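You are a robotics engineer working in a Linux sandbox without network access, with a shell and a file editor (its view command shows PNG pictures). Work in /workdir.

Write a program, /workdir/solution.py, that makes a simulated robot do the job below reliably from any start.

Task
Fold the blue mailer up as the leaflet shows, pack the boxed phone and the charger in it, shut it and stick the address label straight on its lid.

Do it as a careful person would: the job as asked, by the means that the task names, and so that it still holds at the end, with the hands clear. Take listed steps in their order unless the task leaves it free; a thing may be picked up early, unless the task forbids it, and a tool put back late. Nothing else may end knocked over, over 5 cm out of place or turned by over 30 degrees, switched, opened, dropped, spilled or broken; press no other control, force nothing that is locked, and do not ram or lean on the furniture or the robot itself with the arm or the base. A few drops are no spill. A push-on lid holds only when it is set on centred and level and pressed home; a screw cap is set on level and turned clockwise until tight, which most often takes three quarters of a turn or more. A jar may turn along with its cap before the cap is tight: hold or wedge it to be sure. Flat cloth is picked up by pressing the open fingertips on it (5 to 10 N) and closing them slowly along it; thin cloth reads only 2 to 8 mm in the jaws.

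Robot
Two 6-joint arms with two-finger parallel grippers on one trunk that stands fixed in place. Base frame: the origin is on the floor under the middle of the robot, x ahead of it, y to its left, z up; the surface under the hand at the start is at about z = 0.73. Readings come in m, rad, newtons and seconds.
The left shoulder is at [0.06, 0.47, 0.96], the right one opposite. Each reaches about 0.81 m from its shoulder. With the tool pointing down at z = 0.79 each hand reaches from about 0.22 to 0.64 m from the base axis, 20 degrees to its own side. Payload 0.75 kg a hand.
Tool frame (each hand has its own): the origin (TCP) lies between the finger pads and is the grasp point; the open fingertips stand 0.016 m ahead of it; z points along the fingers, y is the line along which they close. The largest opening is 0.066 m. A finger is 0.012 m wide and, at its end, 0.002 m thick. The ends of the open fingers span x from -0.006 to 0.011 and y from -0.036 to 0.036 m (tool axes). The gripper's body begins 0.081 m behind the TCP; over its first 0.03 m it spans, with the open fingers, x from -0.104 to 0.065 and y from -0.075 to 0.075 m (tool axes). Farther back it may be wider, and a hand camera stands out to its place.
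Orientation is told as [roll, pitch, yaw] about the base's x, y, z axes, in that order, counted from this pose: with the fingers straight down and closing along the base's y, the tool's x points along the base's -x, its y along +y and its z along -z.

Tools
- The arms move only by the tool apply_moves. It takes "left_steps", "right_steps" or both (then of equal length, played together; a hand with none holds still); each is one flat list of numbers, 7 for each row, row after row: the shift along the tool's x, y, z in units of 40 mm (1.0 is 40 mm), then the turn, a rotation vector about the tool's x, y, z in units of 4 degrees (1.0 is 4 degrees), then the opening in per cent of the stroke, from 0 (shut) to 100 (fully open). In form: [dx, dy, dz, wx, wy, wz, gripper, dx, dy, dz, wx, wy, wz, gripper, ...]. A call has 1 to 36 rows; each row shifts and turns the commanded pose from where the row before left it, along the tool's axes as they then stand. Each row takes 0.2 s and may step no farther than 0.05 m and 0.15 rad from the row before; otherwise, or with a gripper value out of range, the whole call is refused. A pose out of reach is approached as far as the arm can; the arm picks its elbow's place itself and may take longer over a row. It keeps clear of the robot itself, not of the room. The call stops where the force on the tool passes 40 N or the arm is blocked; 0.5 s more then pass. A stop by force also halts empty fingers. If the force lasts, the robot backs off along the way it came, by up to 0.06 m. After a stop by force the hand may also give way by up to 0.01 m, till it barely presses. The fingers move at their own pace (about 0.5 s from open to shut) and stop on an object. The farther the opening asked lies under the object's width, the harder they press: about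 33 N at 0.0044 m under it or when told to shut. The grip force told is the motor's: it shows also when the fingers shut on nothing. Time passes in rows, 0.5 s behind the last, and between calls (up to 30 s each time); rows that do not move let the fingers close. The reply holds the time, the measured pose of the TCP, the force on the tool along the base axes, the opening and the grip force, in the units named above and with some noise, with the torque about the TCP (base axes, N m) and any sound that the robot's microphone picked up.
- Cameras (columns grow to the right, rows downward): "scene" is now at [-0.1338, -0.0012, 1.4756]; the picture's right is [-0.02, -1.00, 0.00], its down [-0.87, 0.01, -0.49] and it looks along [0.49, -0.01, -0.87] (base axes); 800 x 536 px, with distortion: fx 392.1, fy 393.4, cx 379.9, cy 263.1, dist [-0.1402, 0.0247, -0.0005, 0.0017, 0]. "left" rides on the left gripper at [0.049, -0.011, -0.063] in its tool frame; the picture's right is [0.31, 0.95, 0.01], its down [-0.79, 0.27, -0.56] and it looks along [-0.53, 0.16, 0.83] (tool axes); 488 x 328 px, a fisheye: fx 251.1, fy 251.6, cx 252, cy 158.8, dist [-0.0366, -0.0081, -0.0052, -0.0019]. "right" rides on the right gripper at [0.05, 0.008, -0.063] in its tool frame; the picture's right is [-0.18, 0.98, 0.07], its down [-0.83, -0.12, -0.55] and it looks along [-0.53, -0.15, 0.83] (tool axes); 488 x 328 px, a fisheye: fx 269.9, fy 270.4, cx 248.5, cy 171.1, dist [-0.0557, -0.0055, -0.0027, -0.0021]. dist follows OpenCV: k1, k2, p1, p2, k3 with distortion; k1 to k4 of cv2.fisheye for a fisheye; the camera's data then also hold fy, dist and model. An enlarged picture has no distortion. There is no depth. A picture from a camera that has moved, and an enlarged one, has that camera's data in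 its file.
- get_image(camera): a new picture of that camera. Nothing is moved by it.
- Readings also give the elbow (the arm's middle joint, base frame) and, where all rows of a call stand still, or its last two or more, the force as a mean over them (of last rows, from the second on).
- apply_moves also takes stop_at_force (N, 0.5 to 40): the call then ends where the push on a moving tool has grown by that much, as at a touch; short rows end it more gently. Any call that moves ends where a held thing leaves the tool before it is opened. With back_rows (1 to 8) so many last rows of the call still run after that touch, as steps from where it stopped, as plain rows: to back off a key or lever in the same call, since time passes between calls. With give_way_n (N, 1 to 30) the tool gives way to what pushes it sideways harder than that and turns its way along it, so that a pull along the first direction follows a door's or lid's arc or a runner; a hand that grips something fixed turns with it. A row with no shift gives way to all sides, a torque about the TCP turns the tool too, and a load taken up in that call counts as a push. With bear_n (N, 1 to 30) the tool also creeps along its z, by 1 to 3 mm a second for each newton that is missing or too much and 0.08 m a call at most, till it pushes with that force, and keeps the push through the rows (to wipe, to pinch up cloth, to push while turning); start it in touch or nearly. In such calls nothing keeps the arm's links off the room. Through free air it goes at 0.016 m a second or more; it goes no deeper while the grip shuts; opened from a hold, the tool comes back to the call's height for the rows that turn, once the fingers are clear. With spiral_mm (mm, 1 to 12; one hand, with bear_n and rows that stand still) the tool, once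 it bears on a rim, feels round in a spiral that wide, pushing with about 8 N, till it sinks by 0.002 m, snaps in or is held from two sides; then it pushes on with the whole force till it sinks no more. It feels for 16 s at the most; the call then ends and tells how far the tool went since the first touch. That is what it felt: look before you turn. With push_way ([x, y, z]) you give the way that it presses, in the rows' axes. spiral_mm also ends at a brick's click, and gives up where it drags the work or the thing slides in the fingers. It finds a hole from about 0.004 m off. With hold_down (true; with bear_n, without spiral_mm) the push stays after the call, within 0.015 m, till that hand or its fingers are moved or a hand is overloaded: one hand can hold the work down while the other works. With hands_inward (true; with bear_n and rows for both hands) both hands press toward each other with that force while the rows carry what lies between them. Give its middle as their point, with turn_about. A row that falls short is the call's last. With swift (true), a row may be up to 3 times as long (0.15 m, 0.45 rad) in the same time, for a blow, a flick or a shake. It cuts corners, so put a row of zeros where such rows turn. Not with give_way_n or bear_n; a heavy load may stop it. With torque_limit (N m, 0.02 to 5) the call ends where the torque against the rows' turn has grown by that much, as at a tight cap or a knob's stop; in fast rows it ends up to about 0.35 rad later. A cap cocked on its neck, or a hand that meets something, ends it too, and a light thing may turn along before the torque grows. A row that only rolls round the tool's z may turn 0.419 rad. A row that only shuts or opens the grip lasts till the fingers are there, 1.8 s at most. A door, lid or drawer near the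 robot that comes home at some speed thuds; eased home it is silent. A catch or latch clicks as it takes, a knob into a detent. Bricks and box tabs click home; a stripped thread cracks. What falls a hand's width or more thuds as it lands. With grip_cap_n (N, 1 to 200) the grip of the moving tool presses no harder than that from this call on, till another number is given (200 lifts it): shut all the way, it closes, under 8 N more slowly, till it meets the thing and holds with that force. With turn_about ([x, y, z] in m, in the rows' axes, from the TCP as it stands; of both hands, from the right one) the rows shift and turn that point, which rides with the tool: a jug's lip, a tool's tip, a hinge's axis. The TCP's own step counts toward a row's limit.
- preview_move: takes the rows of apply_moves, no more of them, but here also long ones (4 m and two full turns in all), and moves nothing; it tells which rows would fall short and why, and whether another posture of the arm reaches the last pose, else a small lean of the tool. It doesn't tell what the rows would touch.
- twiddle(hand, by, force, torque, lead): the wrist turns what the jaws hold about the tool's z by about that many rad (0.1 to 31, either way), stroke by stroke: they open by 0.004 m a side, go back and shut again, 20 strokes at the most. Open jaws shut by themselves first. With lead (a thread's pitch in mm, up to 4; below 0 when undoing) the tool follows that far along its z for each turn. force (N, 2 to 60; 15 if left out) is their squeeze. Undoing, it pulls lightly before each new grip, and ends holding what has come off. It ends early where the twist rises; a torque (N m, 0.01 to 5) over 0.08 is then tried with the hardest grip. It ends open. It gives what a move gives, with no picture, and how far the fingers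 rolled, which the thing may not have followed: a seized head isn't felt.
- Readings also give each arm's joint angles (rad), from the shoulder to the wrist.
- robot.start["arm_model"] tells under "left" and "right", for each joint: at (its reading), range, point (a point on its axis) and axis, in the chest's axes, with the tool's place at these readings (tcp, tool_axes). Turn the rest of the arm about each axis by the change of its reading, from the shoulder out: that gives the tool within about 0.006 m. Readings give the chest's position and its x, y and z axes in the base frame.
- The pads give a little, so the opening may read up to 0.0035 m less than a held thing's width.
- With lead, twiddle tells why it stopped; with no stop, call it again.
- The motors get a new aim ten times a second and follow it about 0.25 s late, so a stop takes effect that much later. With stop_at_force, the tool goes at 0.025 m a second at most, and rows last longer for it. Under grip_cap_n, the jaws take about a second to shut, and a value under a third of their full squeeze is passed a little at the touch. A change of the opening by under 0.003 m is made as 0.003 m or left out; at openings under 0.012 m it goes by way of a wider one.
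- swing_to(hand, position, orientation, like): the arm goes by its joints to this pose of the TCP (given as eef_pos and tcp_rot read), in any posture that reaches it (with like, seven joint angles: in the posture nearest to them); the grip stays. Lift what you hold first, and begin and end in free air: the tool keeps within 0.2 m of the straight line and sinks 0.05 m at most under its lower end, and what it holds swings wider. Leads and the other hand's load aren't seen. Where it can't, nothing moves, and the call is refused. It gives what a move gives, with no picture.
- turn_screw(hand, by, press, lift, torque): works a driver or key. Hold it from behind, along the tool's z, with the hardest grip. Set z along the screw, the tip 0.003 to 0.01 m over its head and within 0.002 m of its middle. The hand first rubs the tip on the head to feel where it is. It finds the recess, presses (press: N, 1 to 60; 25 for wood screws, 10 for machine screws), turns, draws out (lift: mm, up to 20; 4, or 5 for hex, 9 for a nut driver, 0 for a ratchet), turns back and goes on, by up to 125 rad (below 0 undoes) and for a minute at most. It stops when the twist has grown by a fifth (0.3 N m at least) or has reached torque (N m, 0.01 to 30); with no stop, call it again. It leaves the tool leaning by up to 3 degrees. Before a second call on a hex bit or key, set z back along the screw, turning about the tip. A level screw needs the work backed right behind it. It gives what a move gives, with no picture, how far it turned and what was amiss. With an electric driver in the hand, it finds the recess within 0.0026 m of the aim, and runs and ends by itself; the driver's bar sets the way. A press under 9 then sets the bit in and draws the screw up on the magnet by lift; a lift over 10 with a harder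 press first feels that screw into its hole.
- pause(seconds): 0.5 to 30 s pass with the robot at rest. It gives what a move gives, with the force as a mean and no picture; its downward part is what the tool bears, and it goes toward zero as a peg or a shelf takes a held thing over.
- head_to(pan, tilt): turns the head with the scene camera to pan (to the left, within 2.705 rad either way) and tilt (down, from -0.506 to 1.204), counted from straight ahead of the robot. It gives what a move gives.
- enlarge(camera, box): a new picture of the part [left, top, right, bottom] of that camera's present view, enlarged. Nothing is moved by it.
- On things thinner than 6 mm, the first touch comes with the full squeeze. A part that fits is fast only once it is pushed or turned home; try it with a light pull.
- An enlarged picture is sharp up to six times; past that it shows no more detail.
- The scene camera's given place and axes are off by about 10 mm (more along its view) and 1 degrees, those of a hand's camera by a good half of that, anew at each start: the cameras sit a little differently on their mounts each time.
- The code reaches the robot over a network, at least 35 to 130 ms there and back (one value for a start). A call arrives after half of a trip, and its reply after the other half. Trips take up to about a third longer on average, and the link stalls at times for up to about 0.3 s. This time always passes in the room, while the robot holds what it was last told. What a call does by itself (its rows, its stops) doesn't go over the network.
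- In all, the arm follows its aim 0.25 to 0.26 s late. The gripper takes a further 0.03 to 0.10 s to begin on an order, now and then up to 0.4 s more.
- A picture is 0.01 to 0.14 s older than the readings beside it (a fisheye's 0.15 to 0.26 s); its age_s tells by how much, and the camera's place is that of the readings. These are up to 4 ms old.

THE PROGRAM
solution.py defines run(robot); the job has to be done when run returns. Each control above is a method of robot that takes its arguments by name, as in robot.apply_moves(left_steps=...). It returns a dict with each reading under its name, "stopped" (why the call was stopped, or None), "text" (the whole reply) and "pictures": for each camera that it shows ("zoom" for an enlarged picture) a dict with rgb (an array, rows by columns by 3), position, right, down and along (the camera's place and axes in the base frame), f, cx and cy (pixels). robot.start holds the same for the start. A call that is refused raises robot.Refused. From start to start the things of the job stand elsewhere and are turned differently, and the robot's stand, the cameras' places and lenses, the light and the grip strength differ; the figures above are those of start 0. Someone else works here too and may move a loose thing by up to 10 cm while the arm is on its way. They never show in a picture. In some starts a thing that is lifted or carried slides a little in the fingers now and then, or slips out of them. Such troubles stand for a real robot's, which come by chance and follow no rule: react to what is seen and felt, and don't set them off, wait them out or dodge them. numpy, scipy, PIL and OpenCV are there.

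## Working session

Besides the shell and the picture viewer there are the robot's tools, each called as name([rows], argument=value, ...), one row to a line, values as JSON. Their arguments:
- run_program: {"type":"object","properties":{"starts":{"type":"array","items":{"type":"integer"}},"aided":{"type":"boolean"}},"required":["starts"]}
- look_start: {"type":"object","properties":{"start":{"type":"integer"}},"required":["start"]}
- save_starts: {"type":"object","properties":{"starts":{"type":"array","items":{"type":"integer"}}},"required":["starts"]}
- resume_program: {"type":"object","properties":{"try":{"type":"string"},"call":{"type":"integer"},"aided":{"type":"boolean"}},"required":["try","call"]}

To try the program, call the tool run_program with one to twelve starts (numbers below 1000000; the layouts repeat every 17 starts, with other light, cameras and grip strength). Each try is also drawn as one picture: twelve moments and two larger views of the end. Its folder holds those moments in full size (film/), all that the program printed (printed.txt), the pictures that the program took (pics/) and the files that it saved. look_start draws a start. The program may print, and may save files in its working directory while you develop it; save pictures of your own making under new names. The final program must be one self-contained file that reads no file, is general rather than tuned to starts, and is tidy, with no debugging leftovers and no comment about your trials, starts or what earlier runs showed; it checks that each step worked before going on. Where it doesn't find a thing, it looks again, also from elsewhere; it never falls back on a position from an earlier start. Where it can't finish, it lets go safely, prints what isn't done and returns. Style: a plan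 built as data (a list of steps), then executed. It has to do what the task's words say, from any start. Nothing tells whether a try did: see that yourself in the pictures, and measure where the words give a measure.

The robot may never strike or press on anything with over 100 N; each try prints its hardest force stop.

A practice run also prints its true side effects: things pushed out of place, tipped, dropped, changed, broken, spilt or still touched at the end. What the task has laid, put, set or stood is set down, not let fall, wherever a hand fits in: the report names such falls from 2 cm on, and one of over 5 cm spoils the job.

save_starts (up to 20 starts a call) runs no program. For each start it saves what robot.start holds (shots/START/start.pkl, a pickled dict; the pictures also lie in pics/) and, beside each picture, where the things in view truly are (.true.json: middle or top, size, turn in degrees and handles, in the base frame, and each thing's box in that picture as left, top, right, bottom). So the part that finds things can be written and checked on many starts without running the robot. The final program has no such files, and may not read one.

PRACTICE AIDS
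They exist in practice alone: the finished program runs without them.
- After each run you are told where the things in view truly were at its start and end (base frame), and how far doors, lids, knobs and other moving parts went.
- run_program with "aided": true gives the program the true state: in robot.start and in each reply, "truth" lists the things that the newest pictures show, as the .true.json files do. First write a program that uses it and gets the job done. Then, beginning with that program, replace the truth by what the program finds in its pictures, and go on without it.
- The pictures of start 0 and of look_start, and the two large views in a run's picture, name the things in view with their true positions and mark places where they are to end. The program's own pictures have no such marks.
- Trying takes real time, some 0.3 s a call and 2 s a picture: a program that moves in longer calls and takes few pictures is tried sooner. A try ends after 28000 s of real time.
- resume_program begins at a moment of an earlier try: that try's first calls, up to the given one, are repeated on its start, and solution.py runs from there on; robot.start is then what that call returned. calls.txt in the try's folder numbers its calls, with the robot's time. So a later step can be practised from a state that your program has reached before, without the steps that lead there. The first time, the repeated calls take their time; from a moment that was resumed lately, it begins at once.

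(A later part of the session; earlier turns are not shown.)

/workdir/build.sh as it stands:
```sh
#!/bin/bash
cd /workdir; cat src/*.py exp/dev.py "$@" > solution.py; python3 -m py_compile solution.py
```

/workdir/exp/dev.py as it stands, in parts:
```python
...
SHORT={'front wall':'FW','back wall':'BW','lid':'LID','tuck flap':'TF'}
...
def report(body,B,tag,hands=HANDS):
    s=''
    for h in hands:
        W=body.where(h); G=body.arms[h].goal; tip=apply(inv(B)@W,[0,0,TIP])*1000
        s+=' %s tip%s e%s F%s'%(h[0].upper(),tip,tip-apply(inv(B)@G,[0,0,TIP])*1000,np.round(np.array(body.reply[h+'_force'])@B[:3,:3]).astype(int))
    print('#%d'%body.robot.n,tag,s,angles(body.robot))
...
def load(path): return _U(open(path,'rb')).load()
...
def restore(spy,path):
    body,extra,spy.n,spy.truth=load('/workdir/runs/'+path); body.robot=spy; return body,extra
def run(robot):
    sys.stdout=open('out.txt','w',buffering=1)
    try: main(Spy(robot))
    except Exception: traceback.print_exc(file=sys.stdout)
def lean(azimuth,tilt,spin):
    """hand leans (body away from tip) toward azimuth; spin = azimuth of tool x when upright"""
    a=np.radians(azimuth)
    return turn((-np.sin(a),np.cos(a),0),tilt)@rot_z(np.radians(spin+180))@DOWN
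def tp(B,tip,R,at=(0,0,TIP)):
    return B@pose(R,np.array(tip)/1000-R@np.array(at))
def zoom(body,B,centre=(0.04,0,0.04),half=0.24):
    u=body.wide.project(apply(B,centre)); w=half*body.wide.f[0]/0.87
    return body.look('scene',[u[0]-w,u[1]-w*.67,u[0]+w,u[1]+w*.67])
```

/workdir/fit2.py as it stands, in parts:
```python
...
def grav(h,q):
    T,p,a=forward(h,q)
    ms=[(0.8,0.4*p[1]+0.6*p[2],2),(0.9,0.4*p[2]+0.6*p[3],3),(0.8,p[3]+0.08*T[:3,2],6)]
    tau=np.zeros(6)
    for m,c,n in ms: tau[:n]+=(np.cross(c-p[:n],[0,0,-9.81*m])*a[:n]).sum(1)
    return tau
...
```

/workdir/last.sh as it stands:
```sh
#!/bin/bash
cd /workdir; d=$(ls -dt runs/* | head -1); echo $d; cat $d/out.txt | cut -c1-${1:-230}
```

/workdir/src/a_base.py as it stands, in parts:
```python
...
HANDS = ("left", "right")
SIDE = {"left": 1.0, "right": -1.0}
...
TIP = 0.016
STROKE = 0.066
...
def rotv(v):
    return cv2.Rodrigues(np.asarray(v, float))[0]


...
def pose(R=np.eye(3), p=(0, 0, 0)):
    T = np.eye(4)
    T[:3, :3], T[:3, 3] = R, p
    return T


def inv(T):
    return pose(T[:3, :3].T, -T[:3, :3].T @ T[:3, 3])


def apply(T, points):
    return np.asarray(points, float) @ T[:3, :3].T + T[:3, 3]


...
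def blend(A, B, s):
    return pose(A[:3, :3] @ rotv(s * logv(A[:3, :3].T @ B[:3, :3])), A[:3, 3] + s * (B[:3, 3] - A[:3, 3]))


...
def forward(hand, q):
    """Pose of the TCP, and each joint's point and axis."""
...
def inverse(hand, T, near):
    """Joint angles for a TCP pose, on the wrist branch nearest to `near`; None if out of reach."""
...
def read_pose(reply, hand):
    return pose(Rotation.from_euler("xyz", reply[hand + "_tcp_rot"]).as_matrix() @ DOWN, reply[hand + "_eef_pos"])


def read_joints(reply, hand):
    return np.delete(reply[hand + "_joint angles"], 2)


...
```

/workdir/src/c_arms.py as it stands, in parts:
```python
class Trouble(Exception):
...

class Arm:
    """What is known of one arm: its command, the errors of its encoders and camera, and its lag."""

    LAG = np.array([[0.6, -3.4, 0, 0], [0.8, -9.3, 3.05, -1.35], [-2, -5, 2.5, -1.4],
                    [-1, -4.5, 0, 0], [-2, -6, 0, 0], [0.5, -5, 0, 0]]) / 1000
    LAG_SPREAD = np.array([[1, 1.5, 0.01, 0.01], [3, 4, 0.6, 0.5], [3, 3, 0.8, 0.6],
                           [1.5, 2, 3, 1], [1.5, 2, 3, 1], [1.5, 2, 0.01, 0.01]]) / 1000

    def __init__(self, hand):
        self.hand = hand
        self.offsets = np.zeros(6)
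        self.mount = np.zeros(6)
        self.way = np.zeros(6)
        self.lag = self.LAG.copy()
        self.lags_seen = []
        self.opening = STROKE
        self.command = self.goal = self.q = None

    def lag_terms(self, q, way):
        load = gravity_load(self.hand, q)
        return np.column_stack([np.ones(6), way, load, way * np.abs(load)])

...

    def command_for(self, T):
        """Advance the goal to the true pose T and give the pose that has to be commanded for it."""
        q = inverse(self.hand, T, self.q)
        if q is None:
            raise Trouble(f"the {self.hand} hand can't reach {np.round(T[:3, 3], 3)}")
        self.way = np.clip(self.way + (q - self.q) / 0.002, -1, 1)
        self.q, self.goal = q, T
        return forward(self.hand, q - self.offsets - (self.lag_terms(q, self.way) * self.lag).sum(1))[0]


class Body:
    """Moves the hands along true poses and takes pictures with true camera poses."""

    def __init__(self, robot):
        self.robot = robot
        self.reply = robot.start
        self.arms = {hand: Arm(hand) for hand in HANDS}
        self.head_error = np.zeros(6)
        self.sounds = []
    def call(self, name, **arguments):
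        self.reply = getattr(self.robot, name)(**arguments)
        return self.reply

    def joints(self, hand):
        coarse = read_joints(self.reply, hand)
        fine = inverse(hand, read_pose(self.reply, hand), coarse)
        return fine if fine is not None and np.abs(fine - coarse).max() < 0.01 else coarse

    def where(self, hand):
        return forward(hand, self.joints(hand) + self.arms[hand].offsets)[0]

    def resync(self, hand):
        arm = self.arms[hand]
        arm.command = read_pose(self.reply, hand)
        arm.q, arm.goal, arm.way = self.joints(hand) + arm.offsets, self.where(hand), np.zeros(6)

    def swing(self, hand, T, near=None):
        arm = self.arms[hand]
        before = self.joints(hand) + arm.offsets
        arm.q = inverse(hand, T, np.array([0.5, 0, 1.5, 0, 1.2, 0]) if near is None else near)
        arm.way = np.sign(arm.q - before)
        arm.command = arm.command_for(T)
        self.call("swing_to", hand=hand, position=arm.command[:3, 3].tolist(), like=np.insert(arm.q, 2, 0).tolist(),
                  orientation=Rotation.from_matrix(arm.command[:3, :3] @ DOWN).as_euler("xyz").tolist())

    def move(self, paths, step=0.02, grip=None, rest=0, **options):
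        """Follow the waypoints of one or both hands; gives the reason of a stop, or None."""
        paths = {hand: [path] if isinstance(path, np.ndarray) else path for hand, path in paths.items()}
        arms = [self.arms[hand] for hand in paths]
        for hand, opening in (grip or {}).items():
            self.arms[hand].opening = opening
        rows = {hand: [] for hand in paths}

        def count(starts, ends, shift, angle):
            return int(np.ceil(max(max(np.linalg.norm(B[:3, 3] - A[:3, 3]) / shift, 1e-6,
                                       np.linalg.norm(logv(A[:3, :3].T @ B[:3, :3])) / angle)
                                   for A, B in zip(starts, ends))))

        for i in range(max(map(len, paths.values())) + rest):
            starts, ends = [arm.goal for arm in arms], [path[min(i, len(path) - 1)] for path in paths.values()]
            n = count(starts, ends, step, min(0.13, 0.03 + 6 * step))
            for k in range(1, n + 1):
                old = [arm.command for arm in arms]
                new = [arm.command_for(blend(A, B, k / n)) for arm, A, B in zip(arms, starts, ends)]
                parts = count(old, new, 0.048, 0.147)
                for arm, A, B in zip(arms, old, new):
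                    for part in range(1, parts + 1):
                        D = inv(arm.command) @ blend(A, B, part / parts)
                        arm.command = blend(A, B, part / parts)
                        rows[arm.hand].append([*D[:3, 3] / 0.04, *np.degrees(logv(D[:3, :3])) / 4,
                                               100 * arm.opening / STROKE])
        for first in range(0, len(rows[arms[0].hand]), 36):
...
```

```bash
cd /workdir; cat >> exp/dev.py <<'E'
def ang(body,*names):
    inv_={v:k for k,v in SHORT.items()}; f=body.robot.fresh
    return '/'.join(('%.0f'%(f['blue mailer '+inv_[n]]['now']+0.01) if 'blue mailer '+inv_[n] in f else '?') for n in names)
E
cat > exp/e4.py <<'E'
def main(robot):
    body,B=restore(robot,'006_start8/ck_cal.pkl')
    at=(0.002,-0.033,TIP)
    def trial(h,x,edge,L,tilt,pre,top,names):
        s=SIDE[h]; R=lean(90*s,tilt,180); at=(0.002,0.033*s,TIP)
        go=lambda y,z,**k: body.move({h:tp(B,(x,y*s,z),R,at)},**k)
        def rep(tag):
            f=apply(inv(B)@body.where(h),at)*1000; F=np.array(body.reply[h+'_force'])@B[:3,:3]
            print('%s(%.1f,%.1f F%.0f,%.0f) %s'%(tag,f[1]*s,f[2],F[1]*s,F[2],ang(body,*names)),end='; ')
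        print('\n',h,names,'tilt',tilt,'pre',pre)
        go(edge+5,90); go(edge+5,10); go(edge+5,-2,step=0.003); rep('dn')
        go(edge-pre,-0.5,step=0.003); rep('in')
        for a in (4,8,12,16,20,26,32,40,50,60,75,90):
            if a>top: break
            go(edge-L+(L-pre)*np.cos(np.radians(a)),(L-pre)*np.sin(np.radians(a)),step=0.003); rep(a)
        go(edge+15,L*np.sin(np.radians(top))); go(edge+15,90); rep('free')
    for h,o in (('right','left'),('left','right')):
        s=SIDE[o]
        body.move({o:[tp(B,(0,120*s,130),lean(90*s,10,150*s)),tp(B,(0,60*s,120),lean(90*s,10,90*s)),tp(B,(0,60*s,12),lean(90*s,10,90*s))]},grip={o:0.0})
        body.move({o:tp(B,(0,60*s,-4),lean(90*s,10,90*s))},step=0.004)
        body.arms[h].opening=STROKE
        if h=='right':
            trial(h,25,215,60,12,5,60,('Row','Rwt','Riw'))
            trial(h,78,137,47,25,5,90,('Rbe','BW'))
            trial(h,168,132,49,12,3,50,('Rwg','LID','BW'))
        else:
            trial(h,25,215,122,25,3,32,('Low','Lwt','Liw'))
            trial(h,78,137,47,12,3,40,('Lbe','BW'))
        body.move({o:[tp(B,(0,60*s,120),lean(90*s,10,90*s)),tp(B,(0,200*s,120),lean(90*s,10,180))]})
    zoom(body,B)
E
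./build.sh exp/e4.py
```

```text
(no output)
```

resume_program(try="006_start8", call=30, aided=true)

```text
start 8: the program ran to its end; ended at 141 s after 83 calls; force stops 0; side effects: none; picture: runs/007_start8/film.png
truly, at the start (base frame, m): blue mailer middle [0.338, 0.002, 0.728], turned -83.0 degrees; boxed phone middle [0.522, 0.42, 0.735], turned -39.0 degrees; blue mailer inside top [0.342, 0.002, 0.73], turned -83.0 degrees; charger middle [0.52, 0.267, 0.736], turned -76.0 degrees; address label middle [0.505, -0.302, 0.802], turned -90.0 degrees; blue mailer left inner wall middle [0.315, 0.188, 0.728], turned to -0.0 degrees (shut 90.0, open 0.0); blue mailer left wall top middle [0.319, 0.156, 0.728], turned to -0.0 degrees (shut 90.0, open 0.0); blue mailer left outer wall middle [0.323, 0.124, 0.728], turned to -0.0 degrees (shut 90.0, open 0.0); blue mailer left back ear middle [0.403, 0.123, 0.728], turned to 0.0 degrees (shut 90.0, open 0.0); blue mailer left lid wing middle [0.484, 0.124, 0.728], turned to 0.0 degrees (shut 90.0, open 0.0); blue mailer left front ear middle [0.245, 0.103, 0.728], turned to -0.0 degrees (shut 90.0, open 0.0); blue mailer back wall middle [0.418, 0.012, 0.728], turned to -0.0 degrees (shut 90.0, open 0.0); blue mailer right front ear middle [0.273, -0.12, 0.728], turned to -0.0 degrees (shut 90.0, open 0.0); blue mailer front wall middle [0.258, -0.008, 0.728], turned to 0.0 degrees (shut 90.0, open 0.0); blue mailer right outer wall middle [0.353, -0.12, 0.728], turned to -0.0 degrees (shut 90.0, open 0.0); blue mailer lid middle [0.497, 0.021, 0.728], turned to -0.0 degrees (shut 90.0, open 0.0)
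truly, at the end (base frame, m): blue mailer middle [0.346, 0.0, 0.728], turned -82.0 degrees; boxed phone middle [0.522, 0.42, 0.735], turned -39.0 degrees; blue mailer inside top [0.35, 0.001, 0.73], turned -82.0 degrees; charger middle [0.52, 0.267, 0.736], turned -76.0 degrees; address label middle [0.505, -0.302, 0.802], turned -90.0 degrees; blue mailer left back ear middle [0.409, 0.123, 0.728], turned to 0.0 degrees (shut 90.0, open 0.0); blue mailer right inner wall middle [0.373, -0.183, 0.74], turned to 24.1 degrees (shut 90.0, open 0.0); blue mailer left outer wall middle [0.328, 0.122, 0.728], turned to 0.0 degrees (shut 90.0, open 0.0); blue mailer left wall top middle [0.324, 0.155, 0.728], turned to 1.0 degrees (shut 90.0, open 0.0); blue mailer left lid wing middle [0.49, 0.126, 0.728], turned to 0.0 degrees (shut 90.0, open 0.0); blue mailer right wall top middle [0.369, -0.154, 0.728], turned to -0.2 degrees (shut 90.0, open 0.0); blue mailer left inner wall middle [0.319, 0.186, 0.73], turned to 1.1 degrees (shut 90.0, open 0.0); blue mailer right outer wall middle [0.364, -0.121, 0.728], turned to 0.0 degrees (shut 90.0, open 0.0); blue mailer back wall middle [0.427, 0.012, 0.728], turned to 0.0 degrees (shut 90.0, open 0.0); blue mailer right front ear middle [0.284, -0.122, 0.728], turned to 0.0 degrees (shut 90.0, open 0.0); blue mailer right back ear middle [0.441, -0.099, 0.73], turned to 4.8 degrees (shut 90.0, open 0.0)
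truly, parts that move: blue mailer left inner wall turns from 90 (shut) to 0 (open) degrees: -0 at the start, -0 to 1.2 on the way, 1.1 at the end; blue mailer left wall top turns from 90 (shut) to 0 (open) degrees: -0 at the start, -0 to 1 on the way, 1 at the end; blue mailer left outer wall turns from 90 (shut) to 0 (open) degrees: -0 at the start, -0 to 1.9 on the way, 0 at the end; blue mailer left back ear turns from 90 (shut) to 0 (open) degrees: 0 at the start, 0 to 10.9 on the way, 0 at the end; blue mailer left lid wing turns from 90 (shut) to 0 (open) degrees: 0 at the start, 0 to 0 on the way, 0 at the end; blue mailer left front ear turns from 90 (shut) to 0 (open) degrees: -0 at the start, -0 to -0 on the way, 0 at the end; blue mailer back wall turns from 90 (shut) to 0 (open) degrees: -0 at the start, -0 to -0 on the way, 0 at the end; blue mailer right front ear turns from 90 (shut) to 0 (open) degrees: -0 at the start, -0 to -0 on the way, 0 at the end
```

```bash
cd /workdir; ./last.sh 900
```

```text
runs/007_start8

 right ('Row', 'Rwt', 'Riw') tilt 12 pre 5
dn(220.2,-1.5 F2,5) 0/0/0; in(219.7,-1.3 F11,6) 0/0/0; 4(219.5,-1.2 F8,-4) 0/0/0; 8(219.5,1.8 F8,-4) 2/0/0; 12(219.2,6.5 F9,-3) 2/1/1; 16(218.6,11.4 F9,-3) 2/4/4; 20(217.3,15.3 F8,-2) 0/8/8; 26(216.0,20.2 F9,-1) 0/10/11; 32(213.7,25.2 F10,-1) 0/13/13; 40(208.4,33.8 F10,0) 0/14/22; 50(198.0,44.5 F9,4) 0/10/42; 60(187.1,51.8 F5,2) 0/9/56; free(232.0,88.1 F-0,-3) 0/-0/24; 
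 right ('Rbe', 'BW') tilt 25 pre 5
dn(142.1,-1.1 F5,6) 0/0; in(139.2,-1.0 F8,5) 0/0; 4(139.0,1.1 F6,-2) 3/0; 8(138.9,2.1 F3,-3) 4/0; 12(138.6,4.5 F5,-3) 7/0; 16(138.1,7.0 F4,-3) 10/0; 20(137.6,10.0 F4,-3) 13/0; 26(136.1,14.8 F6,-2) 19/0; 32(126.4,20.6 F-1,-3) 5/0; 40(123.4,24.5 F1,-3) 5/0; 50(118.8,29.1 F0,-3) 5/0; 60(112.5,32.6 F1,-3) 5/0; 75(101.6,40.2 F4,1) 5/0; 90(90.4,43.1 F4,1) 5/0; free(151.9,87.8 F1,-4) 5/0; 
 right ('Rwg', 'LID', 'BW') tilt 12 pre 3
dn(135.1,-0.7 F2,3) 0/0/0; in(130.7,-0.5 F6,2) 0/0/0; 4(129.0,4.2 F1,-3) 1/0/0; 8(128.7,7.4 F-5,-3) 1/0/0; 12(128.4,9.9 F-4,-4) 1/0/0; 16(127.7,11.4 F-0,-3) 1/0/0; 20(126.4,16.2 F0,-2) 1/0/0; 26(125.5,17.9 F-0,-4) 1/0/0; 32(122.8,22.5 F2,-2) 1/0/0; 40(119.5,26.9 F3,1) 1/0/0; 50(111.5,34.1 F5,0) 1/0/0; free(144.7,85.9 F-0,-3) 1/0/0; 
 left ('Low', 'Lwt', 'Liw') tilt 25 pre 3
dn(221.3,0.3 F7,12) 0/0/0; in(216.6,0.1 F14,14) 0/0/0; 4(213.1,5.9 F3,-4) 2/1/1; 8(210.2,16.9 F1,-3) 0/1/1; 12(209.2,24.2 F-0,-4) 0/1/1; 16(207.2,32.5 F2,-3) 0/1/1; 20(205.0,39.8 F1,-4) 0/1/1; 26(199.2,52.2 F1,-3) 0/1/1; 32(193.8,62.9 F0,-5) 0/1/1; free(230.3,89.3 F0,-4) 0/1/1; 
 left ('Lbe', 'BW') tilt 12 pre 3
dn(143.5,-0.4 F5,8) 0/0; in(136.8,-0.1 F6,3) 0/0; 4(136.8,1.3 F4,-3) 2/0; 8(135.5,5.5 F0,-3) 7/0; 12(134.6,8.6 F1,-3) 11/0; 16(134.1,12.1 F-0,-3) 2/0; 20(130.7,15.8 F-0,-3) 0/0; 26(128.4,21.0 F0,-4) 0/0; 32(126.3,24.7 F1,-3) 0/0; 40(122.9,29.0 F1,-3) 0/0; free(150.7,88.8 F1,-3) 0/0; 
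```

```bash
cd /workdir; cat > exp/e5.py <<'E'
def main(robot):
    body,B=restore(robot,'006_start8/ck_cal.pkl')
    h='right'; s=-1; at=(0.002,0.033*s,TIP); R=lean(90*s,8,180)
    def go(x,y,z,**k): body.move({h:tp(B,(x,y*s,z),R,at)},**k)
    def rep(tag,names):
        f=apply(inv(B)@body.where(h),at)*1000; F=np.array(body.reply[h+'_force'])@B[:3,:3]
        print('%s(%.1f,%.1f F%.0f,%.0f) %s'%(tag,f[1]*s,f[2],F[1]*s,F[2],ang(body,*names)),end='; ')
    def lift(x,edge,L,pre,top,names):
        go(x,edge+4,90); go(x,edge+4,10); go(x,edge+4,-2,step=0.003)
        go(x,edge-pre,-0.5,step=0.003); rep('in',names)
        for a in range(10,top+1,10):
            go(x,edge-L+(L-pre)*np.cos(np.radians(a)),(L-pre)*np.sin(np.radians(a)),step=0.003); rep(a,names)
        go(x,edge+15,L*np.sin(np.radians(top))); go(x,edge+15,90); rep('free',names); print()
    o='left'
    body.move({o:[tp(B,(40,70,120),lean(90,15,100)),tp(B,(40,70,12),lean(90,15,100))]},grip={o:0.0})
    body.move({o:tp(B,(40,70,-9),lean(90,15,100))},step=0.004); report(body,B,'hold',['left'])
    N=('Rbe','BW')
    lift(78,137,47,8,40,N)
    R=lean(-90,20,-90); at=(-0.004,0,TIP); body.arms[h].opening=0
    go(78,165,90); go(78,150,6)
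    def P(a,L=47,c=90):
        a=np.radians(a); return (c+L*np.cos(a)-2,L*np.sin(a)-7) if a<1.2 else (c+(L-8)*np.cos(a)+1.5*np.sin(a),1.5+(L-8)*np.sin(a)-1.5*np.cos(a))
    lo=20
    for top,wait in ((60,0),(90,0),(90,0),(90,20),(120,0),(150,0),(150,0),(178,0),(178,10)):
        body.move({h:[tp(B,(78,-P(a)[0],P(a)[1]),R,at) for a in np.linspace(lo,top,12)]},step=0.006); rep(top,N)
        if wait: body.call('pause',seconds=wait); rep('w',N)
        lo=max(15,top-100)
        body.move({h:[tp(B,(78,-P(a)[0],P(a)[1]),R,at) for a in np.linspace(top,lo,8)]},step=0.01); rep('rel',N)
        body.call('pause',seconds=3); print(ang(body,*N))
    body.call('pause',seconds=25); print(ang(body,*N))
    report(body,B,'end')
    zoom(body,B)
E
./build.sh exp/e5.py
```

```text
(no output)
```

resume_program(try="006_start8", call=30, aided=true)

```text
start 8: the program ran to its end; ended at 201 s after 45 calls; force stops 0; side effects: post box is still touched; picture: runs/008_start8/film.png
truly, at the start (base frame, m): blue mailer middle [0.338, 0.002, 0.728], turned -83.0 degrees; boxed phone middle [0.522, 0.42, 0.735], turned -39.0 degrees; blue mailer inside top [0.342, 0.002, 0.73], turned -83.0 degrees; charger middle [0.52, 0.267, 0.736], turned -76.0 degrees; address label middle [0.505, -0.302, 0.802], turned -90.0 degrees; blue mailer left inner wall middle [0.315, 0.188, 0.728], turned to -0.0 degrees (shut 90.0, open 0.0); blue mailer left wall top middle [0.319, 0.156, 0.728], turned to -0.0 degrees (shut 90.0, open 0.0); blue mailer left outer wall middle [0.323, 0.124, 0.728], turned to -0.0 degrees (shut 90.0, open 0.0); blue mailer left back ear middle [0.403, 0.123, 0.728], turned to 0.0 degrees (shut 90.0, open 0.0); blue mailer left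 lid wing middle [0.484, 0.124, 0.728], turned to 0.0 degrees (shut 90.0, open 0.0); blue mailer left front ear middle [0.245, 0.103, 0.728], turned to -0.0 degrees (shut 90.0, open 0.0); blue mailer back wall middle [0.418, 0.012, 0.728], turned to -0.0 degrees (shut 90.0, open 0.0); blue mailer right front ear middle [0.273, -0.12, 0.728], turned to -0.0 degrees (shut 90.0, open 0.0); blue mailer front wall middle [0.258, -0.008, 0.728], turned to 0.0 degrees (shut 90.0, open 0.0); blue mailer right outer wall middle [0.353, -0.12, 0.728], turned to -0.0 degrees (shut 90.0, open 0.0); blue mailer lid middle [0.497, 0.021, 0.728], turned to -0.0 degrees (shut 90.0, open 0.0)
truly, at the end (base frame, m): blue mailer middle [0.345, -0.005, 0.728], turned -83.0 degrees; boxed phone middle [0.522, 0.42, 0.735], turned -39.0 degrees; blue mailer inside top [0.349, -0.005, 0.73], turned -83.0 degrees; charger middle [0.52, 0.267, 0.736], turned -76.0 degrees; address label middle [0.505, -0.302, 0.802], turned -90.0 degrees; blue mailer left back ear middle [0.409, 0.117, 0.728], turned to 0.0 degrees (shut 90.0, open 0.0); blue mailer right back ear middle [0.438, -0.106, 0.728], turned to -0.0 degrees (shut 90.0, open 0.0); blue mailer left outer wall middle [0.329, 0.117, 0.728], turned to 0.0 degrees (shut 90.0, open 0.0); blue mailer back wall middle [0.425, 0.005, 0.728], turned to 0.0 degrees (shut 90.0, open 0.0); blue mailer left wall top middle [0.325, 0.149, 0.728], turned to -0.0 degrees (shut 90.0, open 0.0); blue mailer right outer wall middle [0.361, -0.127, 0.728], turned to -0.0 degrees (shut 90.0, open 0.0); blue mailer right wall top middle [0.365, -0.16, 0.728], turned to -0.0 degrees (shut 90.0, open 0.0); blue mailer right lid wing middle [0.518, -0.087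, 0.728], turned to 0.0 degrees (shut 90.0, open 0.0); blue mailer left inner wall middle [0.321, 0.181, 0.728], turned to -0.0 degrees (shut 90.0, open 0.0); blue mailer right inner wall middle [0.369, -0.191, 0.728], turned to -0.0 degrees (shut 90.0, open 0.0); blue mailer left lid wing middle [0.491, 0.118, 0.728], turned to 0.0 degrees (shut 90.0, open 0.0)
truly, parts that move: blue mailer left inner wall turns from 90 (shut) to 0 (open) degrees: -0 at the start, -0 to -0 on the way, -0 at the end; blue mailer left wall top turns from 90 (shut) to 0 (open) degrees: -0 at the start, -0 to -0 on the way, -0 at the end; blue mailer left outer wall turns from 90 (shut) to 0 (open) degrees: -0 at the start, -0 to -0 on the way, 0 at the end; blue mailer left back ear turns from 90 (shut) to 0 (open) degrees: 0 at the start, 0 to 0 on the way, 0 at the end; blue mailer left lid wing turns from 90 (shut) to 0 (open) degrees: 0 at the start, 0 to 0 on the way, 0 at the end; blue mailer left front ear turns from 90 (shut) to 0 (open) degrees: -0 at the start, -0 to -0 on the way, -0 at the end; blue mailer back wall turns from 90 (shut) to 0 (open) degrees: -0 at the start, -0 to -0 on the way, 0 at the end; blue mailer right front ear turns from 90 (shut) to 0 (open) degrees: -0 at the start, -0 to -0 on the way, -0 at the end
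```

```bash
cd /workdir; ./last.sh 900
```

```text
runs/008_start8
#32 hold  L tip[45.  65.8  4. ] e[ 5.  -4.2 13. ] F[-6 11 19] BW 0 LID 0 Lfe 0 Lbe 0 Low 0 Lwt 0 Liw 0 Lwg 0 Row 0 Rwt 0 Riw 0 | [0.342, -0.004, 0.728] y7 t0
in(131.0,0.9 F4,2) 0/0; 10(127.5,6.9 F-3,-2) 0/0; 20(127.1,11.6 F0,-3) 0/0; 30(124.2,18.4 F-0,-3) 0/0; 40(120.4,23.4 F-0,-3) 0/0; free(152.0,88.7 F1,-3) 0/0; 
60(111.7,30.8 F0,-3) 0/0; rel(132.7,6.7 F-1,2) 0/0; 0/0
90(91.6,40.3 F4,2) 0/0; rel(132.6,6.9 F-1,2) 0/0; 0/0
90(90.7,40.3 F4,0) 0/0; rel(134.0,5.7 F-1,2) 0/0; 0/0
90(92.0,39.0 F3,0) 0/0; w(91.8,39.5 F3,1) 0/0; rel(131.8,5.6 F-0,2) 0/0; 0/0
120(71.2,36.4 F4,1) 0/0; rel(130.8,11.8 F-1,3) 0/0; 0/0
150(58.3,22.8 F3,2) 0/0; rel(116.0,29.3 F-3,-1) 0/0; 0/0
150(58.2,22.9 F6,3) 0/0; rel(117.4,29.2 F-3,-2) 0/0; 0/0
178(51.3,22.5 F17,16) 0/0; rel(99.3,38.1 F-5,-3) 0/0; 0/0
178(52.6,22.2 F16,16) 0/0; w(52.0,22.1 F13,14) 0/0; rel(98.5,40.6 F-3,-2) 0/0; 0/0
0/0
#74 end  L tip[47.8 64.   4.3] e[ 7.8 -6.  13.3] F[-2  3 13] R tip[  76.8 -102.5   39.5] e[-1.2  0.8  1.6] F[ 5  3 -2] BW 0 Lbe 0 Low 0 Lwt 0 Liw 0 Lwg 0 Rbe 0 Row 0 Rwt 0 Riw 0 Rwg 0 | [0.345, -0.005, 0.728] y7 t0
```

```bash
cd /workdir; cat > fit5.py <<'E'
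exec(open('fit2.py').read().split('for d in sys')[0])
D=pickle.load(open('runs/004_start4/D.pkl','rb'))
k=[i for i,d in enumerate(D) if d[1]['stopped']][0]; D=D[:k]
for h in HANDS:
    Q=np.array([inverse(h,read_pose(r,h),read_joints(r,h)) for t,r,c in D]); C=np.array([inverse(h,c[h],read_joints(r,h)) for t,r,c in D]); G=np.array([grav(h,q) for q in Q])
    T=[]
    for q,(t,r,c) in zip(Q,D):
        H,p,a=forward(h,q); T.append((np.cross(H[:3,3]-p,r[h+'_force'])*a).sum(1)+a@r[h+'_moment'])
    T=np.array(T)
    for j in range(6):
        A=np.c_[np.ones(len(T)),G[:,j],T[:,j]]; e=(Q-C)[:,j]; c=np.linalg.lstsq(A,e,rcond=1e-6)[0]
        print(h,j,'K %.0f'%(1/c[2]),c[:2]*1000,'res %.1f'%((A@c-e).std()*1000),'tau std %.2f'%T[:,j].std(),'press',T[-3:,j],e[-3:]*1000)
E
python3 fit5.py
```

```text
left 0 K 283 [0.2 0. ] res 2.8 tau std 0.25 press [ 0.22 -0.19  0.04] [2.59 1.66 2.77]
left 1 K 114 [19.35 -0.25] res 14.0 tau std 1.02 press [-0.75 -3.61 -6.7 ] [  8.01  -7.01 -25.09]
left 2 K 168 [-12.02   5.47] res 3.4 tau std 1.28 press [-0.51  0.31  2.17] [-5.32 -3.87 -1.89]
left 3 K 181 [ 0.07 33.99] res 4.2 tau std 0.10 press [0.12 0.04 0.02] [5.09 7.   4.24]
left 4 K -809 [-1.15  0.37] res 5.9 tau std 0.72 press [-0.01  1.03  2.65] [ 0.77 11.63 23.77]
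left 5 K 34 [0.33 0.  ] res 5.0 tau std 0.05 press [ 0.05 -0.1  -0.37] [ -4.09 -11.78 -20.14]
right 0 K 295 [-0.27  0.  ] res 2.9 tau std 0.25 press [ 0.01 -0.21 -0.02] [-3.17 -3.17 -3.17]
right 1 K 131 [32.55 -1.87] res 13.7 tau std 0.69 press [-0.43  0.05 -0.37] [30.88 30.88 30.88]
right 2 K 182 [-6.41  3.87] res 4.1 tau std 1.36 press [-1.8  -1.11 -1.77] [3.59 3.59 3.59]
right 3 K 3816 [-0.2  36.74] res 3.8 tau std 0.10 press [-0.01 -0.1  -0.03] [2. 2. 2.]
right 4 K -1007 [-3.24 25.05] res 6.2 tau std 0.73 press [-1.09 -0.87 -1.1 ] [-10.94 -10.94 -10.94]
right 5 K 48 [0.51 0.  ] res 5.1 tau std 0.03 press [ 0.    0.01 -0.02] [2.7 2.7 2.7]
```

```bash
cd /workdir; python3 - <<'E'
s=open('src/c_arms.py').read()
s=s.replace('''class Arm:
''','''class Aim:
    """A true pose of the TCP, and the force (base axes) that the hand is to exert at a point of the tool."""

    def __init__(self, T, force=(0, 0, 0), at=(0, 0, TIP), opening=None):
        self.T, self.force, self.at, self.opening = T, np.array(force, float), np.array(at, float), opening

    def toward(self, other, s):
        at = other.at
        R = blend(self.T, other.T, s)[:3, :3]
        point = (1 - s) * apply(self.T, at) + s * apply(other.T, at)
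        return Aim(pose(R, point - R @ at), (1 - s) * self.force + s * other.force, at)


class Arm:
''')
s=s.replace('''    def __init__(self, hand):
        self.hand = hand
''','''    STIFFNESS = np.array([100.0, 190.0, 170.0, 100.0, 120.0, 30.0])

    def __init__(self, hand):
        self.hand = hand
        self.strain = np.zeros(6)
''')
a=s.index('    def command_for'); b=s.index('class Body')
s=s[:a]+'''    def command_for(self, goal):
        """Advance to this aim and give the pose that has to be commanded for it."""
        q = inverse(self.hand, goal.T, self.q)
        if q is None:
            raise Trouble(f"the {self.hand} hand can't reach {np.round(goal.T[:3, 3], 3)}")
        _, points, axes = forward(self.hand, q)
        strain = (np.cross(apply(goal.T, goal.at) - points, goal.force) * axes).sum(1) / self.STIFFNESS
        self.way = np.clip(self.way + (q + strain - self.q - self.strain) / 0.002, -1, 1)
        self.q, self.goal, self.strain = q, goal, strain
        return forward(self.hand, q + strain - self.offsets - (self.lag_terms(q, self.way) * self.lag).sum(1))[0]


'''+s[b:]
s=s.replace('''        arm.q, arm.goal, arm.way = self.joints(hand) + arm.offsets, self.where(hand), np.zeros(6)
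''','''        arm.q, arm.goal = self.joints(hand) + arm.offsets, Aim(self.where(hand))
        arm.way, arm.strain = np.zeros(6), np.zeros(6)
''')
s=s.replace("arm.command = arm.command_for(T)","arm.command = arm.command_for(Aim(T))")
s=s.replace("isinstance(path, np.ndarray)","isinstance(path, Aim)")
s=s.replace("n = count(starts, ends, step, min(0.13, 0.03 + 6 * step))","""n = count([A.T for A in starts], [B.T for B in ends], step, min(0.13, 0.03 + 6 * step))
            n = max(n, *(int(np.linalg.norm(B.force - A.force) / 5) + 1 for A, B in zip(starts, ends)))
            for arm, B in zip(arms, ends):
                arm.opening = arm.opening if B.opening is None else B.opening""")
s=s.replace("arm.command_for(blend(A, B, k / n))","arm.command_for(A.toward(B, k / n))")
open('src/c_arms.py','w').write(s)
s=open('exp/dev.py').read()
s=s.replace('''def tp(B,tip,R,at=(0,0,TIP)):
    return B@pose(R,np.array(tip)/1000-R@np.array(at))''','''def tp(B,tip,R,at=(0,0,TIP),F=(0,0,0),g=None):
    return Aim(B@pose(R,np.array(tip)/1000-R@np.array(at)),B[:3,:3]@np.array(F,float),at,g)''')
s=s.replace("G=body.arms[h].goal;","G=body.arms[h].goal.T;")
s=s.replace("body.robot=spy; return body,extra","""body.robot=spy
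    for a in body.arms.values():
        if isinstance(a.goal,np.ndarray): a.goal=Aim(a.goal); a.strain=np.zeros(6)
    return body,extra""")
open('exp/dev.py','w').write(s)
E
cat > exp/e6.py <<'E'
def main(robot):
    body,B=restore(robot,'006_start8/ck_cal.pkl'); D=[]
    h='left'; C=pose(p=(0,0,B[2,3]))
    body.arms[h].opening=0
    for p,az,tilt,spin in (((430,200),90,10,150),((330,270),120,20,100),((420,260),20,30,150)):
        R=lean(az,tilt,spin)
        body.move({h:[tp(C,(*p,100),R),tp(C,(*p,10),R)]}); body.move({h:tp(C,(*p,0.5),R)},step=0.003)
        for F in ((0,0,-8),(0,0,-20),(8,0,-20),(-8,0,-20),(0,8,-20),(0,-8,-20),(6,6,-20),(-6,-6,-20),(0,0,-10)):
            for wig in (0,1):
                path=[tp(C,(*p,0.5),R,F=F)]
                if wig: path=[tp(C,(*p,0.5),rotv((0.06,-0.03,0.06))@R,F=F)]+path
                body.move({h:path},step=0.004,rest=3)
                a=body.arms[h]; q=body.joints(h); H,pt,ax=forward(h,q)
                tau=(np.cross(H[:3,3]-pt,body.reply[h+'_force'])*ax).sum(1)+ax@body.reply[h+'_moment']
                D.append((q-inverse(h,a.command,q),(a.lag_terms(a.q,a.way)*a.lag).sum(1),tau,wig))
                print(F if not wig else '',apply(inv(C)@body.where(h),[0,0,TIP])*1000-[*p,0],-np.array(body.reply[h+'_force']),end='\n' if wig else ' ')
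        body.move({h:[tp(C,(*p,2),R),tp(C,(*p,100),R)]})
    e,l,t,w=map(np.array,zip(*D))
    for j in range(6):
        for k in (0,1):
            c=np.polyfit(t[w==k,j],(e-l)[w==k,j],1); print(j,k,'K %.0f off %.1f res %.1f std %.2f'%(1/c[0],c[1]*1000,1000*((e-l)[w==k,j]-np.polyval(c,t[w==k,j])).std(),t[w==k,j].std()),end='\n' if k else ' | ')
E
./build.sh exp/e6.py
```

```text
(no output)
```

resume_program(try="006_start8", call=30, aided=false)

```text
start 8: the program ran to its end; ended at 152 s after 63 calls; force stops 2, the hardest at 50 N; side effects: none; picture: runs/009_start8/film.png
truly, at the start (base frame, m): blue mailer middle [0.338, 0.002, 0.728], turned -83.0 degrees; boxed phone middle [0.522, 0.42, 0.735], turned -39.0 degrees; blue mailer inside top [0.342, 0.002, 0.73], turned -83.0 degrees; charger middle [0.52, 0.267, 0.736], turned -76.0 degrees; address label middle [0.505, -0.302, 0.802], turned -90.0 degrees; blue mailer left inner wall middle [0.315, 0.188, 0.728], turned to -0.0 degrees (shut 90.0, open 0.0); blue mailer left wall top middle [0.319, 0.156, 0.728], turned to -0.0 degrees (shut 90.0, open 0.0); blue mailer left outer wall middle [0.323, 0.124, 0.728], turned to -0.0 degrees (shut 90.0, open 0.0); blue mailer left back ear middle [0.403, 0.123, 0.728], turned to 0.0 degrees (shut 90.0, open 0.0); blue mailer left lid wing middle [0.484, 0.124, 0.728], turned to 0.0 degrees (shut 90.0, open 0.0); blue mailer left front ear middle [0.245, 0.103, 0.728], turned to -0.0 degrees (shut 90.0, open 0.0); blue mailer back wall middle [0.418, 0.012, 0.728], turned to -0.0 degrees (shut 90.0, open 0.0); blue mailer right front ear middle [0.273, -0.12, 0.728], turned to -0.0 degrees (shut 90.0, open 0.0); blue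 mailer front wall middle [0.258, -0.008, 0.728], turned to 0.0 degrees (shut 90.0, open 0.0); blue mailer right outer wall middle [0.353, -0.12, 0.728], turned to -0.0 degrees (shut 90.0, open 0.0); blue mailer lid middle [0.497, 0.021, 0.728], turned to -0.0 degrees (shut 90.0, open 0.0)
truly, at the end (base frame, m): blue mailer middle [0.338, 0.002, 0.728], turned -83.0 degrees; boxed phone middle [0.522, 0.42, 0.735], turned -39.0 degrees; blue mailer inside top [0.342, 0.002, 0.73], turned -83.0 degrees; charger middle [0.52, 0.267, 0.736], turned -76.0 degrees; address label middle [0.505, -0.302, 0.802], turned -90.0 degrees; blue mailer right wall top middle [0.357, -0.153, 0.728], turned to -0.0 degrees (shut 90.0, open 0.0); blue mailer right inner wall middle [0.361, -0.185, 0.728], turned to -0.0 degrees (shut 90.0, open 0.0); blue mailer right outer wall middle [0.353, -0.12, 0.728], turned to -0.0 degrees (shut 90.0, open 0.0); blue mailer right front ear middle [0.273, -0.12, 0.728], turned to -0.0 degrees (shut 90.0, open 0.0); blue mailer right back ear middle [0.431, -0.1, 0.728], turned to 0.0 degrees (shut 90.0, open 0.0); blue mailer left inner wall middle [0.315, 0.188, 0.728], turned to -0.0 degrees (shut 90.0, open 0.0); blue mailer left back ear middle [0.403, 0.123, 0.728], turned to 0.0 degrees (shut 90.0, open 0.0); blue mailer left lid wing middle [0.484, 0.124, 0.728], turned to 0.0 degrees (shut 90.0, open 0.0); blue mailer left wall top middle [0.319, 0.156, 0.728], turned to -0.0 degrees (shut 90.0, open 0.0); blue mailer left outer wall middle [0.323, 0.124, 0.728], turned to -0.0 degrees (shut 90.0, open 0.0); blue mailer right lid wing middle [0.51, -0.081, 0.728], turned to 0.0 degrees (shut 90.0, open 0.0)
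truly, parts that move: blue mailer left inner wall turns from 90 (shut) to 0 (open) degrees: -0 at the start, -0 to -0 on the way, -0 at the end; blue mailer left wall top turns from 90 (shut) to 0 (open) degrees: -0 at the start, -0 to -0 on the way, -0 at the end; blue mailer left outer wall turns from 90 (shut) to 0 (open) degrees: -0 at the start, -0 to -0 on the way, -0 at the end; blue mailer left back ear turns from 90 (shut) to 0 (open) degrees: 0 at the start, 0 to 0 on the way, 0 at the end; blue mailer left lid wing turns from 90 (shut) to 0 (open) degrees: 0 at the start, 0 to 0 on the way, 0 at the end; blue mailer left front ear turns from 90 (shut) to 0 (open) degrees: -0 at the start, -0 to -0 on the way, -0 at the end; blue mailer back wall turns from 90 (shut) to 0 (open) degrees: -0 at the start, -0 to -0 on the way, -0 at the end; blue mailer right front ear turns from 90 (shut) to 0 (open) degrees: -0 at the start, -0 to -0 on the way, -0 at the end
```

```bash
cd /workdir; ./last.sh 900
```

```text
runs/009_start8
(0, 0, -8) [0.4 1.6 0.2] [ -2.3   1.3 -19.6]  [0.3 1.6 0.3] [ -0.7   1.3 -13.6]
(0, 0, -20) [0.3 1.7 0.3] [ -8.6   8.  -22.3]  [0.1 1.8 0.4] [ -8.    5.1 -17. ]
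(8, 0, -20) [0.3 1.7 0.3] [ 6.7  3.7 -8.5]  [0.7 2.1 0.1] [ 14.1  -0.5 -24.3]
   STOP 39 stopped in row 6 (left hand): the force on the tool passed its limit at 40 N (the readings are from after the stop); the commanded pose is now the mea
   TEXT 39 stops so far: 1, the hardest at 40 N
(-8, 0, -20) [0.  1.5 1.4] [ 1.5 -0.5  0.1]    TEXT 40 stops so far: 1, the hardest at 40 N
 [-2.2  2.7  0.6] [-15.4   4.3 -17.7]
   TEXT 41 stops so far: 1, the hardest at 40 N
(0, 8, -20) [-1.5  5.4  0.4] [  3.9   8.2 -10.6]    TEXT 42 stops so far: 1, the hardest at 40 N
 [-1.4  6.   0.4] [  3.8   6.2 -17.9]
   TEXT 43 stops so far: 1, the hardest at 40 N
(0, -8, -20) [-8.5 -9.4  1.7] [ 3.1 -1.3 -0.6]    TEXT 44 stops so far: 1, the hardest at 40 N
 [-8.  -9.7  0.5] [  3.2  -1.7 -17.5]
   TEXT 45 stops so far: 1, the hardest at 40 N
(6, 6, -20) [-6.5 -7.3  0.3] [  4.   21.3 -21.8]    TEXT 46 stops so far: 1, the hardest at 40 N
 [-2.   1.9  0.4] [  6.5   9.9 -19.5]
   TEXT 47 stops so far: 1, the hardest at 40 N
(-6, -6, -20) [-3.   0.5  0.5] [-13.7  -4.1 -26.4]    TEXT 48 stops so far: 1, the hardest at 40 N
 [-5.9 -1.6  0.8] [-11.   -5.2 -18. ]
   TEXT 49 stops so far: 1, the hardest at 40 N
(0, 0, -10) [1.3 1.5 3.2] [ 2.5 -0.7 -0.5]    TEXT 50 stops so far: 1, the hardest at 40 N
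 [0.2 0.8 0.6] [ 2.3 -1.7 -5.3]
   TEXT 51 stops so far: 1, the hardest at 40 N
   TEXT 52 stops so far: 1, the hardest at 40 N
   TEXT 53 stops so far: 1, the hardest at 40 N
   TEXT 54 stops so far: 1, the hardest at 40 N
(0, 0, -8) [4.1 0.7 2.7] [-4.   4.9 -6.1]    TEXT 55 stops so far: 1, the hardest at 40 N
 [2.  0.9 2.7] [-0.3  0.5 -4.3]
   TEXT 56 stops so far: 1, the hardest at 40 N
(0, 0, -20) [0.9 1.3 2.5] [-10.1   9.2 -12.8]    TEXT 57 stops so far: 1, the hardest at 40 N
 [-0.1  2.   2.4] [  4.1  -4.2 -21.1]
   TEXT 58 stops so far: 1, the hardest at 40 N
(8, 0, -20) [10.4  4.7  4.2] [ 1.5 -1.6 -0.8]    TEXT 59 stops so far: 1, the hardest at 40 N
 [8.3 5.1 2.1] [  7.3  -6.  -15.5]
   TEXT 60 stops so far: 1, the hardest at 40 N
(-8, 0, -20) [7.  5.  2.6] [-25.8  -3.2 -20.7]    TEXT 61 stops so far: 1, the hardest at 40 N
 [-2.5  4.5  2.4] [ -1.3  -9.1 -27.3]
   TEXT 62 stops so far: 1, the hardest at 40 N
(0, 8, -20) [-1.1  4.7  2.3] [  8.7   1.6 -14.5]    TEXT 63 stops so far: 1, the hardest at 40 N
 [-1.8  5.7  2.3] [  7.2   4.  -24.2]
   TEXT 64 stops so far: 1, the hardest at 40 N
(0, -8, -20) [-5.5 -5.9  4.2] [ 2.2 -1.4 -2.2]    TEXT 65 stops so far: 1, the hardest at 40 N
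 [-4.7 -5.2  2.4] [ 12.4 -12.2 -25.2]
   TEXT 66 stops so far: 1, the hardest at 40 N
(6, 6, -20) [-4.1 -4.4  2.4] [  9.8  15.8 -19. ]    TEXT 67 stops so far: 1, the hardest at 40 N
 [1.1 4.2 2.6] [ 11.    4.3 -21.1]
   STOP 68 stopped in row 5 (left hand): the force on the tool passed its limit at 50 N (the readings are from after the stop); the commanded pose is now the mea
   TEXT 68 stops so far: 2, the hardest at 50 N
(-6, -6, -20) [0.6 3.9 2.4] [ 1.9 -1.3 -9.7]    TEXT 69 stops so far: 2, the hardest at 50 N
 [-1.7  3.2  2.5] [-11.5  -8.  -18.9]
   TEXT 70 stops so far: 2, the hardest at 50 N
(0, 0, -10) [0.3 3.2 3.1] [ 2.7 -0.8 -0.7]    TEXT 71 stops so far: 2, the hardest at 50 N
 [0.1 2.5 2.3] [  4.3  -3.5 -13.3]
   TEXT 72 stops so far: 2, the hardest at 50 N
   TEXT 73 stops so far: 2, the hardest at 50 N
   TEXT 74 stops so far: 2, the hardest at 50 N
   TEXT 75 stops so far: 2, the hardest at 50 N
(0, 0, -8) [3.1 0.4 1.5] [-3.2  3.3 -6.2]    TEXT 76 stops so far: 2, the hardest at 50 N
 [1.7 1.5 1.7] [ 4.2 -3.  -9.1]
   TEXT 77 stops so far: 2, the hardest at 50 N
(0, 0, -20) [1.9 1.9 1.4] [ -2.6   0.6 -22.7]    TEXT 78 stops so far: 2, the hardest at 50 N
 [1.8 1.8 1.4] [  1.7  -2.4 -20.3]
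   TEXT 79 stops so far: 2, the hardest at 50 N
(8, 0, -20) [2.1 2.  1.2] [ 12.5  -0.2 -13.4]    TEXT 80 stops so far: 2, the hardest at 50 N
 [2.7 2.  0.8] [ 16.6  -3.3 -24.6]
   TEXT 81 stops so far: 2, the hardest at 50 N
(-8, 0, -20) [2.1 1.8 1.3] [-26.    2.6 -26.5]    TEXT 82 stops so far: 2, the hardest at 50 N
 [0.  1.7 1.7] [ -5.7  -5.2 -22.9]
   TEXT 83 stops so far: 2, the hardest at 50 N
(0, 8, -20) [2.1 4.4 1.1] [ 3.9  7.9 -8.7]    TEXT 84 stops so far: 2, the hardest at 50 N
 [2.  5.  0.9] [  3.4   6.2 -19.6]
   TEXT 85 stops so far: 2, the hardest at 50 N
(0, -8, -20) [ 0.6 -7.3  1.3] [ 1.  -5.4 -5.4]    TEXT 86 stops so far: 2, the hardest at 50 N
 [ 0.6 -7.1  1.2] [  0.7  -5.6 -17.7]
   TEXT 87 stops so far: 2, the hardest at 50 N
(6, 6, -20) [ 2.2 -4.7  0.9] [  8.4  11.2 -16. ]    TEXT 88 stops so far: 2, the hardest at 50 N
 [ 3.5 -0.1  0.9] [ 11.3   5.7 -21.4]
   TEXT 89 stops so far: 2, the hardest at 50 N
(-6, -6, -20) [ 3.1 -0.8  1.5] [-22.6  -5.7 -27.3]    TEXT 90 stops so far: 2, the hardest at 50 N
 [-1.4 -2.9  1.6] [ -5.6  -6.3 -20.2]
   TEXT 91 stops so far: 2, the hardest at 50 N
(0, 0, -10) [2.5 2.1 2.2] [ 3.7 -0.7 -0. ]    TEXT 92 stops so far: 2, the hardest at 50 N
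 [3.2 2.8 1.5] [ 3.9 -3.  -8.7]
   TEXT 93 stops so far: 2, the hardest at 50 N
0 0 K 163 off -4.2 res 3.2 std 3.41 | 0 1 K 166 off -4.4 res 2.5 std 2.56
1 0 K 942 off -34.3 res 11.1 std 5.28 | 1 1 K 241 off -15.1 res 6.2 std 2.69
2 0 K 594 off -6.8 res 5.8 std 4.86 | 2 1 K 568 off -8.1 res 5.5 std 3.27
3 0 K 97 off 7.5 res 15.7 std 0.99 | 3 1 K 89 off 9.5 res 7.9 std 0.83
4 0 K 235 off 1.5 res 5.1 std 1.78 | 4 1 K 187 off -1.1 res 4.2 std 1.91
5 0 K 12 off -6.7 res 14.1 std 0.08 | 5 1 K 15 off -3.9 res 9.0 std 0.07
```

```bash
cd /workdir; cat > fit6.py <<'E'
exec(open('fit2.py').read().split('for d in sys')[0])
D=pickle.load(open('runs/004_start4/D.pkl','rb'))
k=[i for i,d in enumerate(D) if d[1]['stopped']][0]; D=[(r,c) for t,r,c in D[:k]]
D4=[(l['reply'],l['cmd']) for l in pickle.load(open('runs/003_start4/log.pkl','rb'))]
D8=[(l['reply'],l['cmd']) for l in pickle.load(open('runs/003_start8/log.pkl','rb'))]
for DD in (D+D4,D8):
 for h in HANDS:
  best=None
  for lam in (0.3,1,3,10,30,100):
    A=[];b=[]
    for r,c in DD:
        q=inverse(h,read_pose(r,h),read_joints(r,h)); e=q-inverse(h,c[h],q); g=grav(h,q); H,p,a=forward(h,q)
        J=np.c_[np.cross(a,H[:3,3]-p),a]; P=np.linalg.solve(J.T@J+np.diag([1e-6]*3+[lam**2*0.01]*3),J.T)[:3]
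        A.append(np.c_[P*e,(P*g)[:,1:3]]); b.append(r[h+'_force'])
    A=np.vstack(A); b=np.concatenate(b); c=np.linalg.lstsq(A,b,rcond=None)[0]
    if best is None or (A@c-b).std()<best[0]: best=((A@c-b).std(),lam,c,b.std())
  print(h,best)
E
python3 fit6.py
```

```text
left (np.float64(1.578409452327186), 10, array([ 31.47,  55.66, 140.96,  74.01, 185.52,  33.87,  -0.17,  -0.27]), np.float64(3.195546864467215))
right (np.float64(0.9069748450789101), 0.3, array([ 29.16,  48.11,  71.82, -28.3 ,   3.17,  -3.83,  -0.12,  -0.13]), np.float64(2.6588103318004084))
left (np.float64(1.5750347820979642), 0.3, array([ 49.83,  66.34,  11.18, -39.12,  -6.83,   7.15,  -0.17,  -0.05]), np.float64(3.5312890613580903))
right (np.float64(0.9696737735236381), 0.3, array([-13.29,  65.34,  43.72, -24.16, -14.67,  15.49,  -0.19,  -0.15]), np.float64(2.7339223889727053))
```

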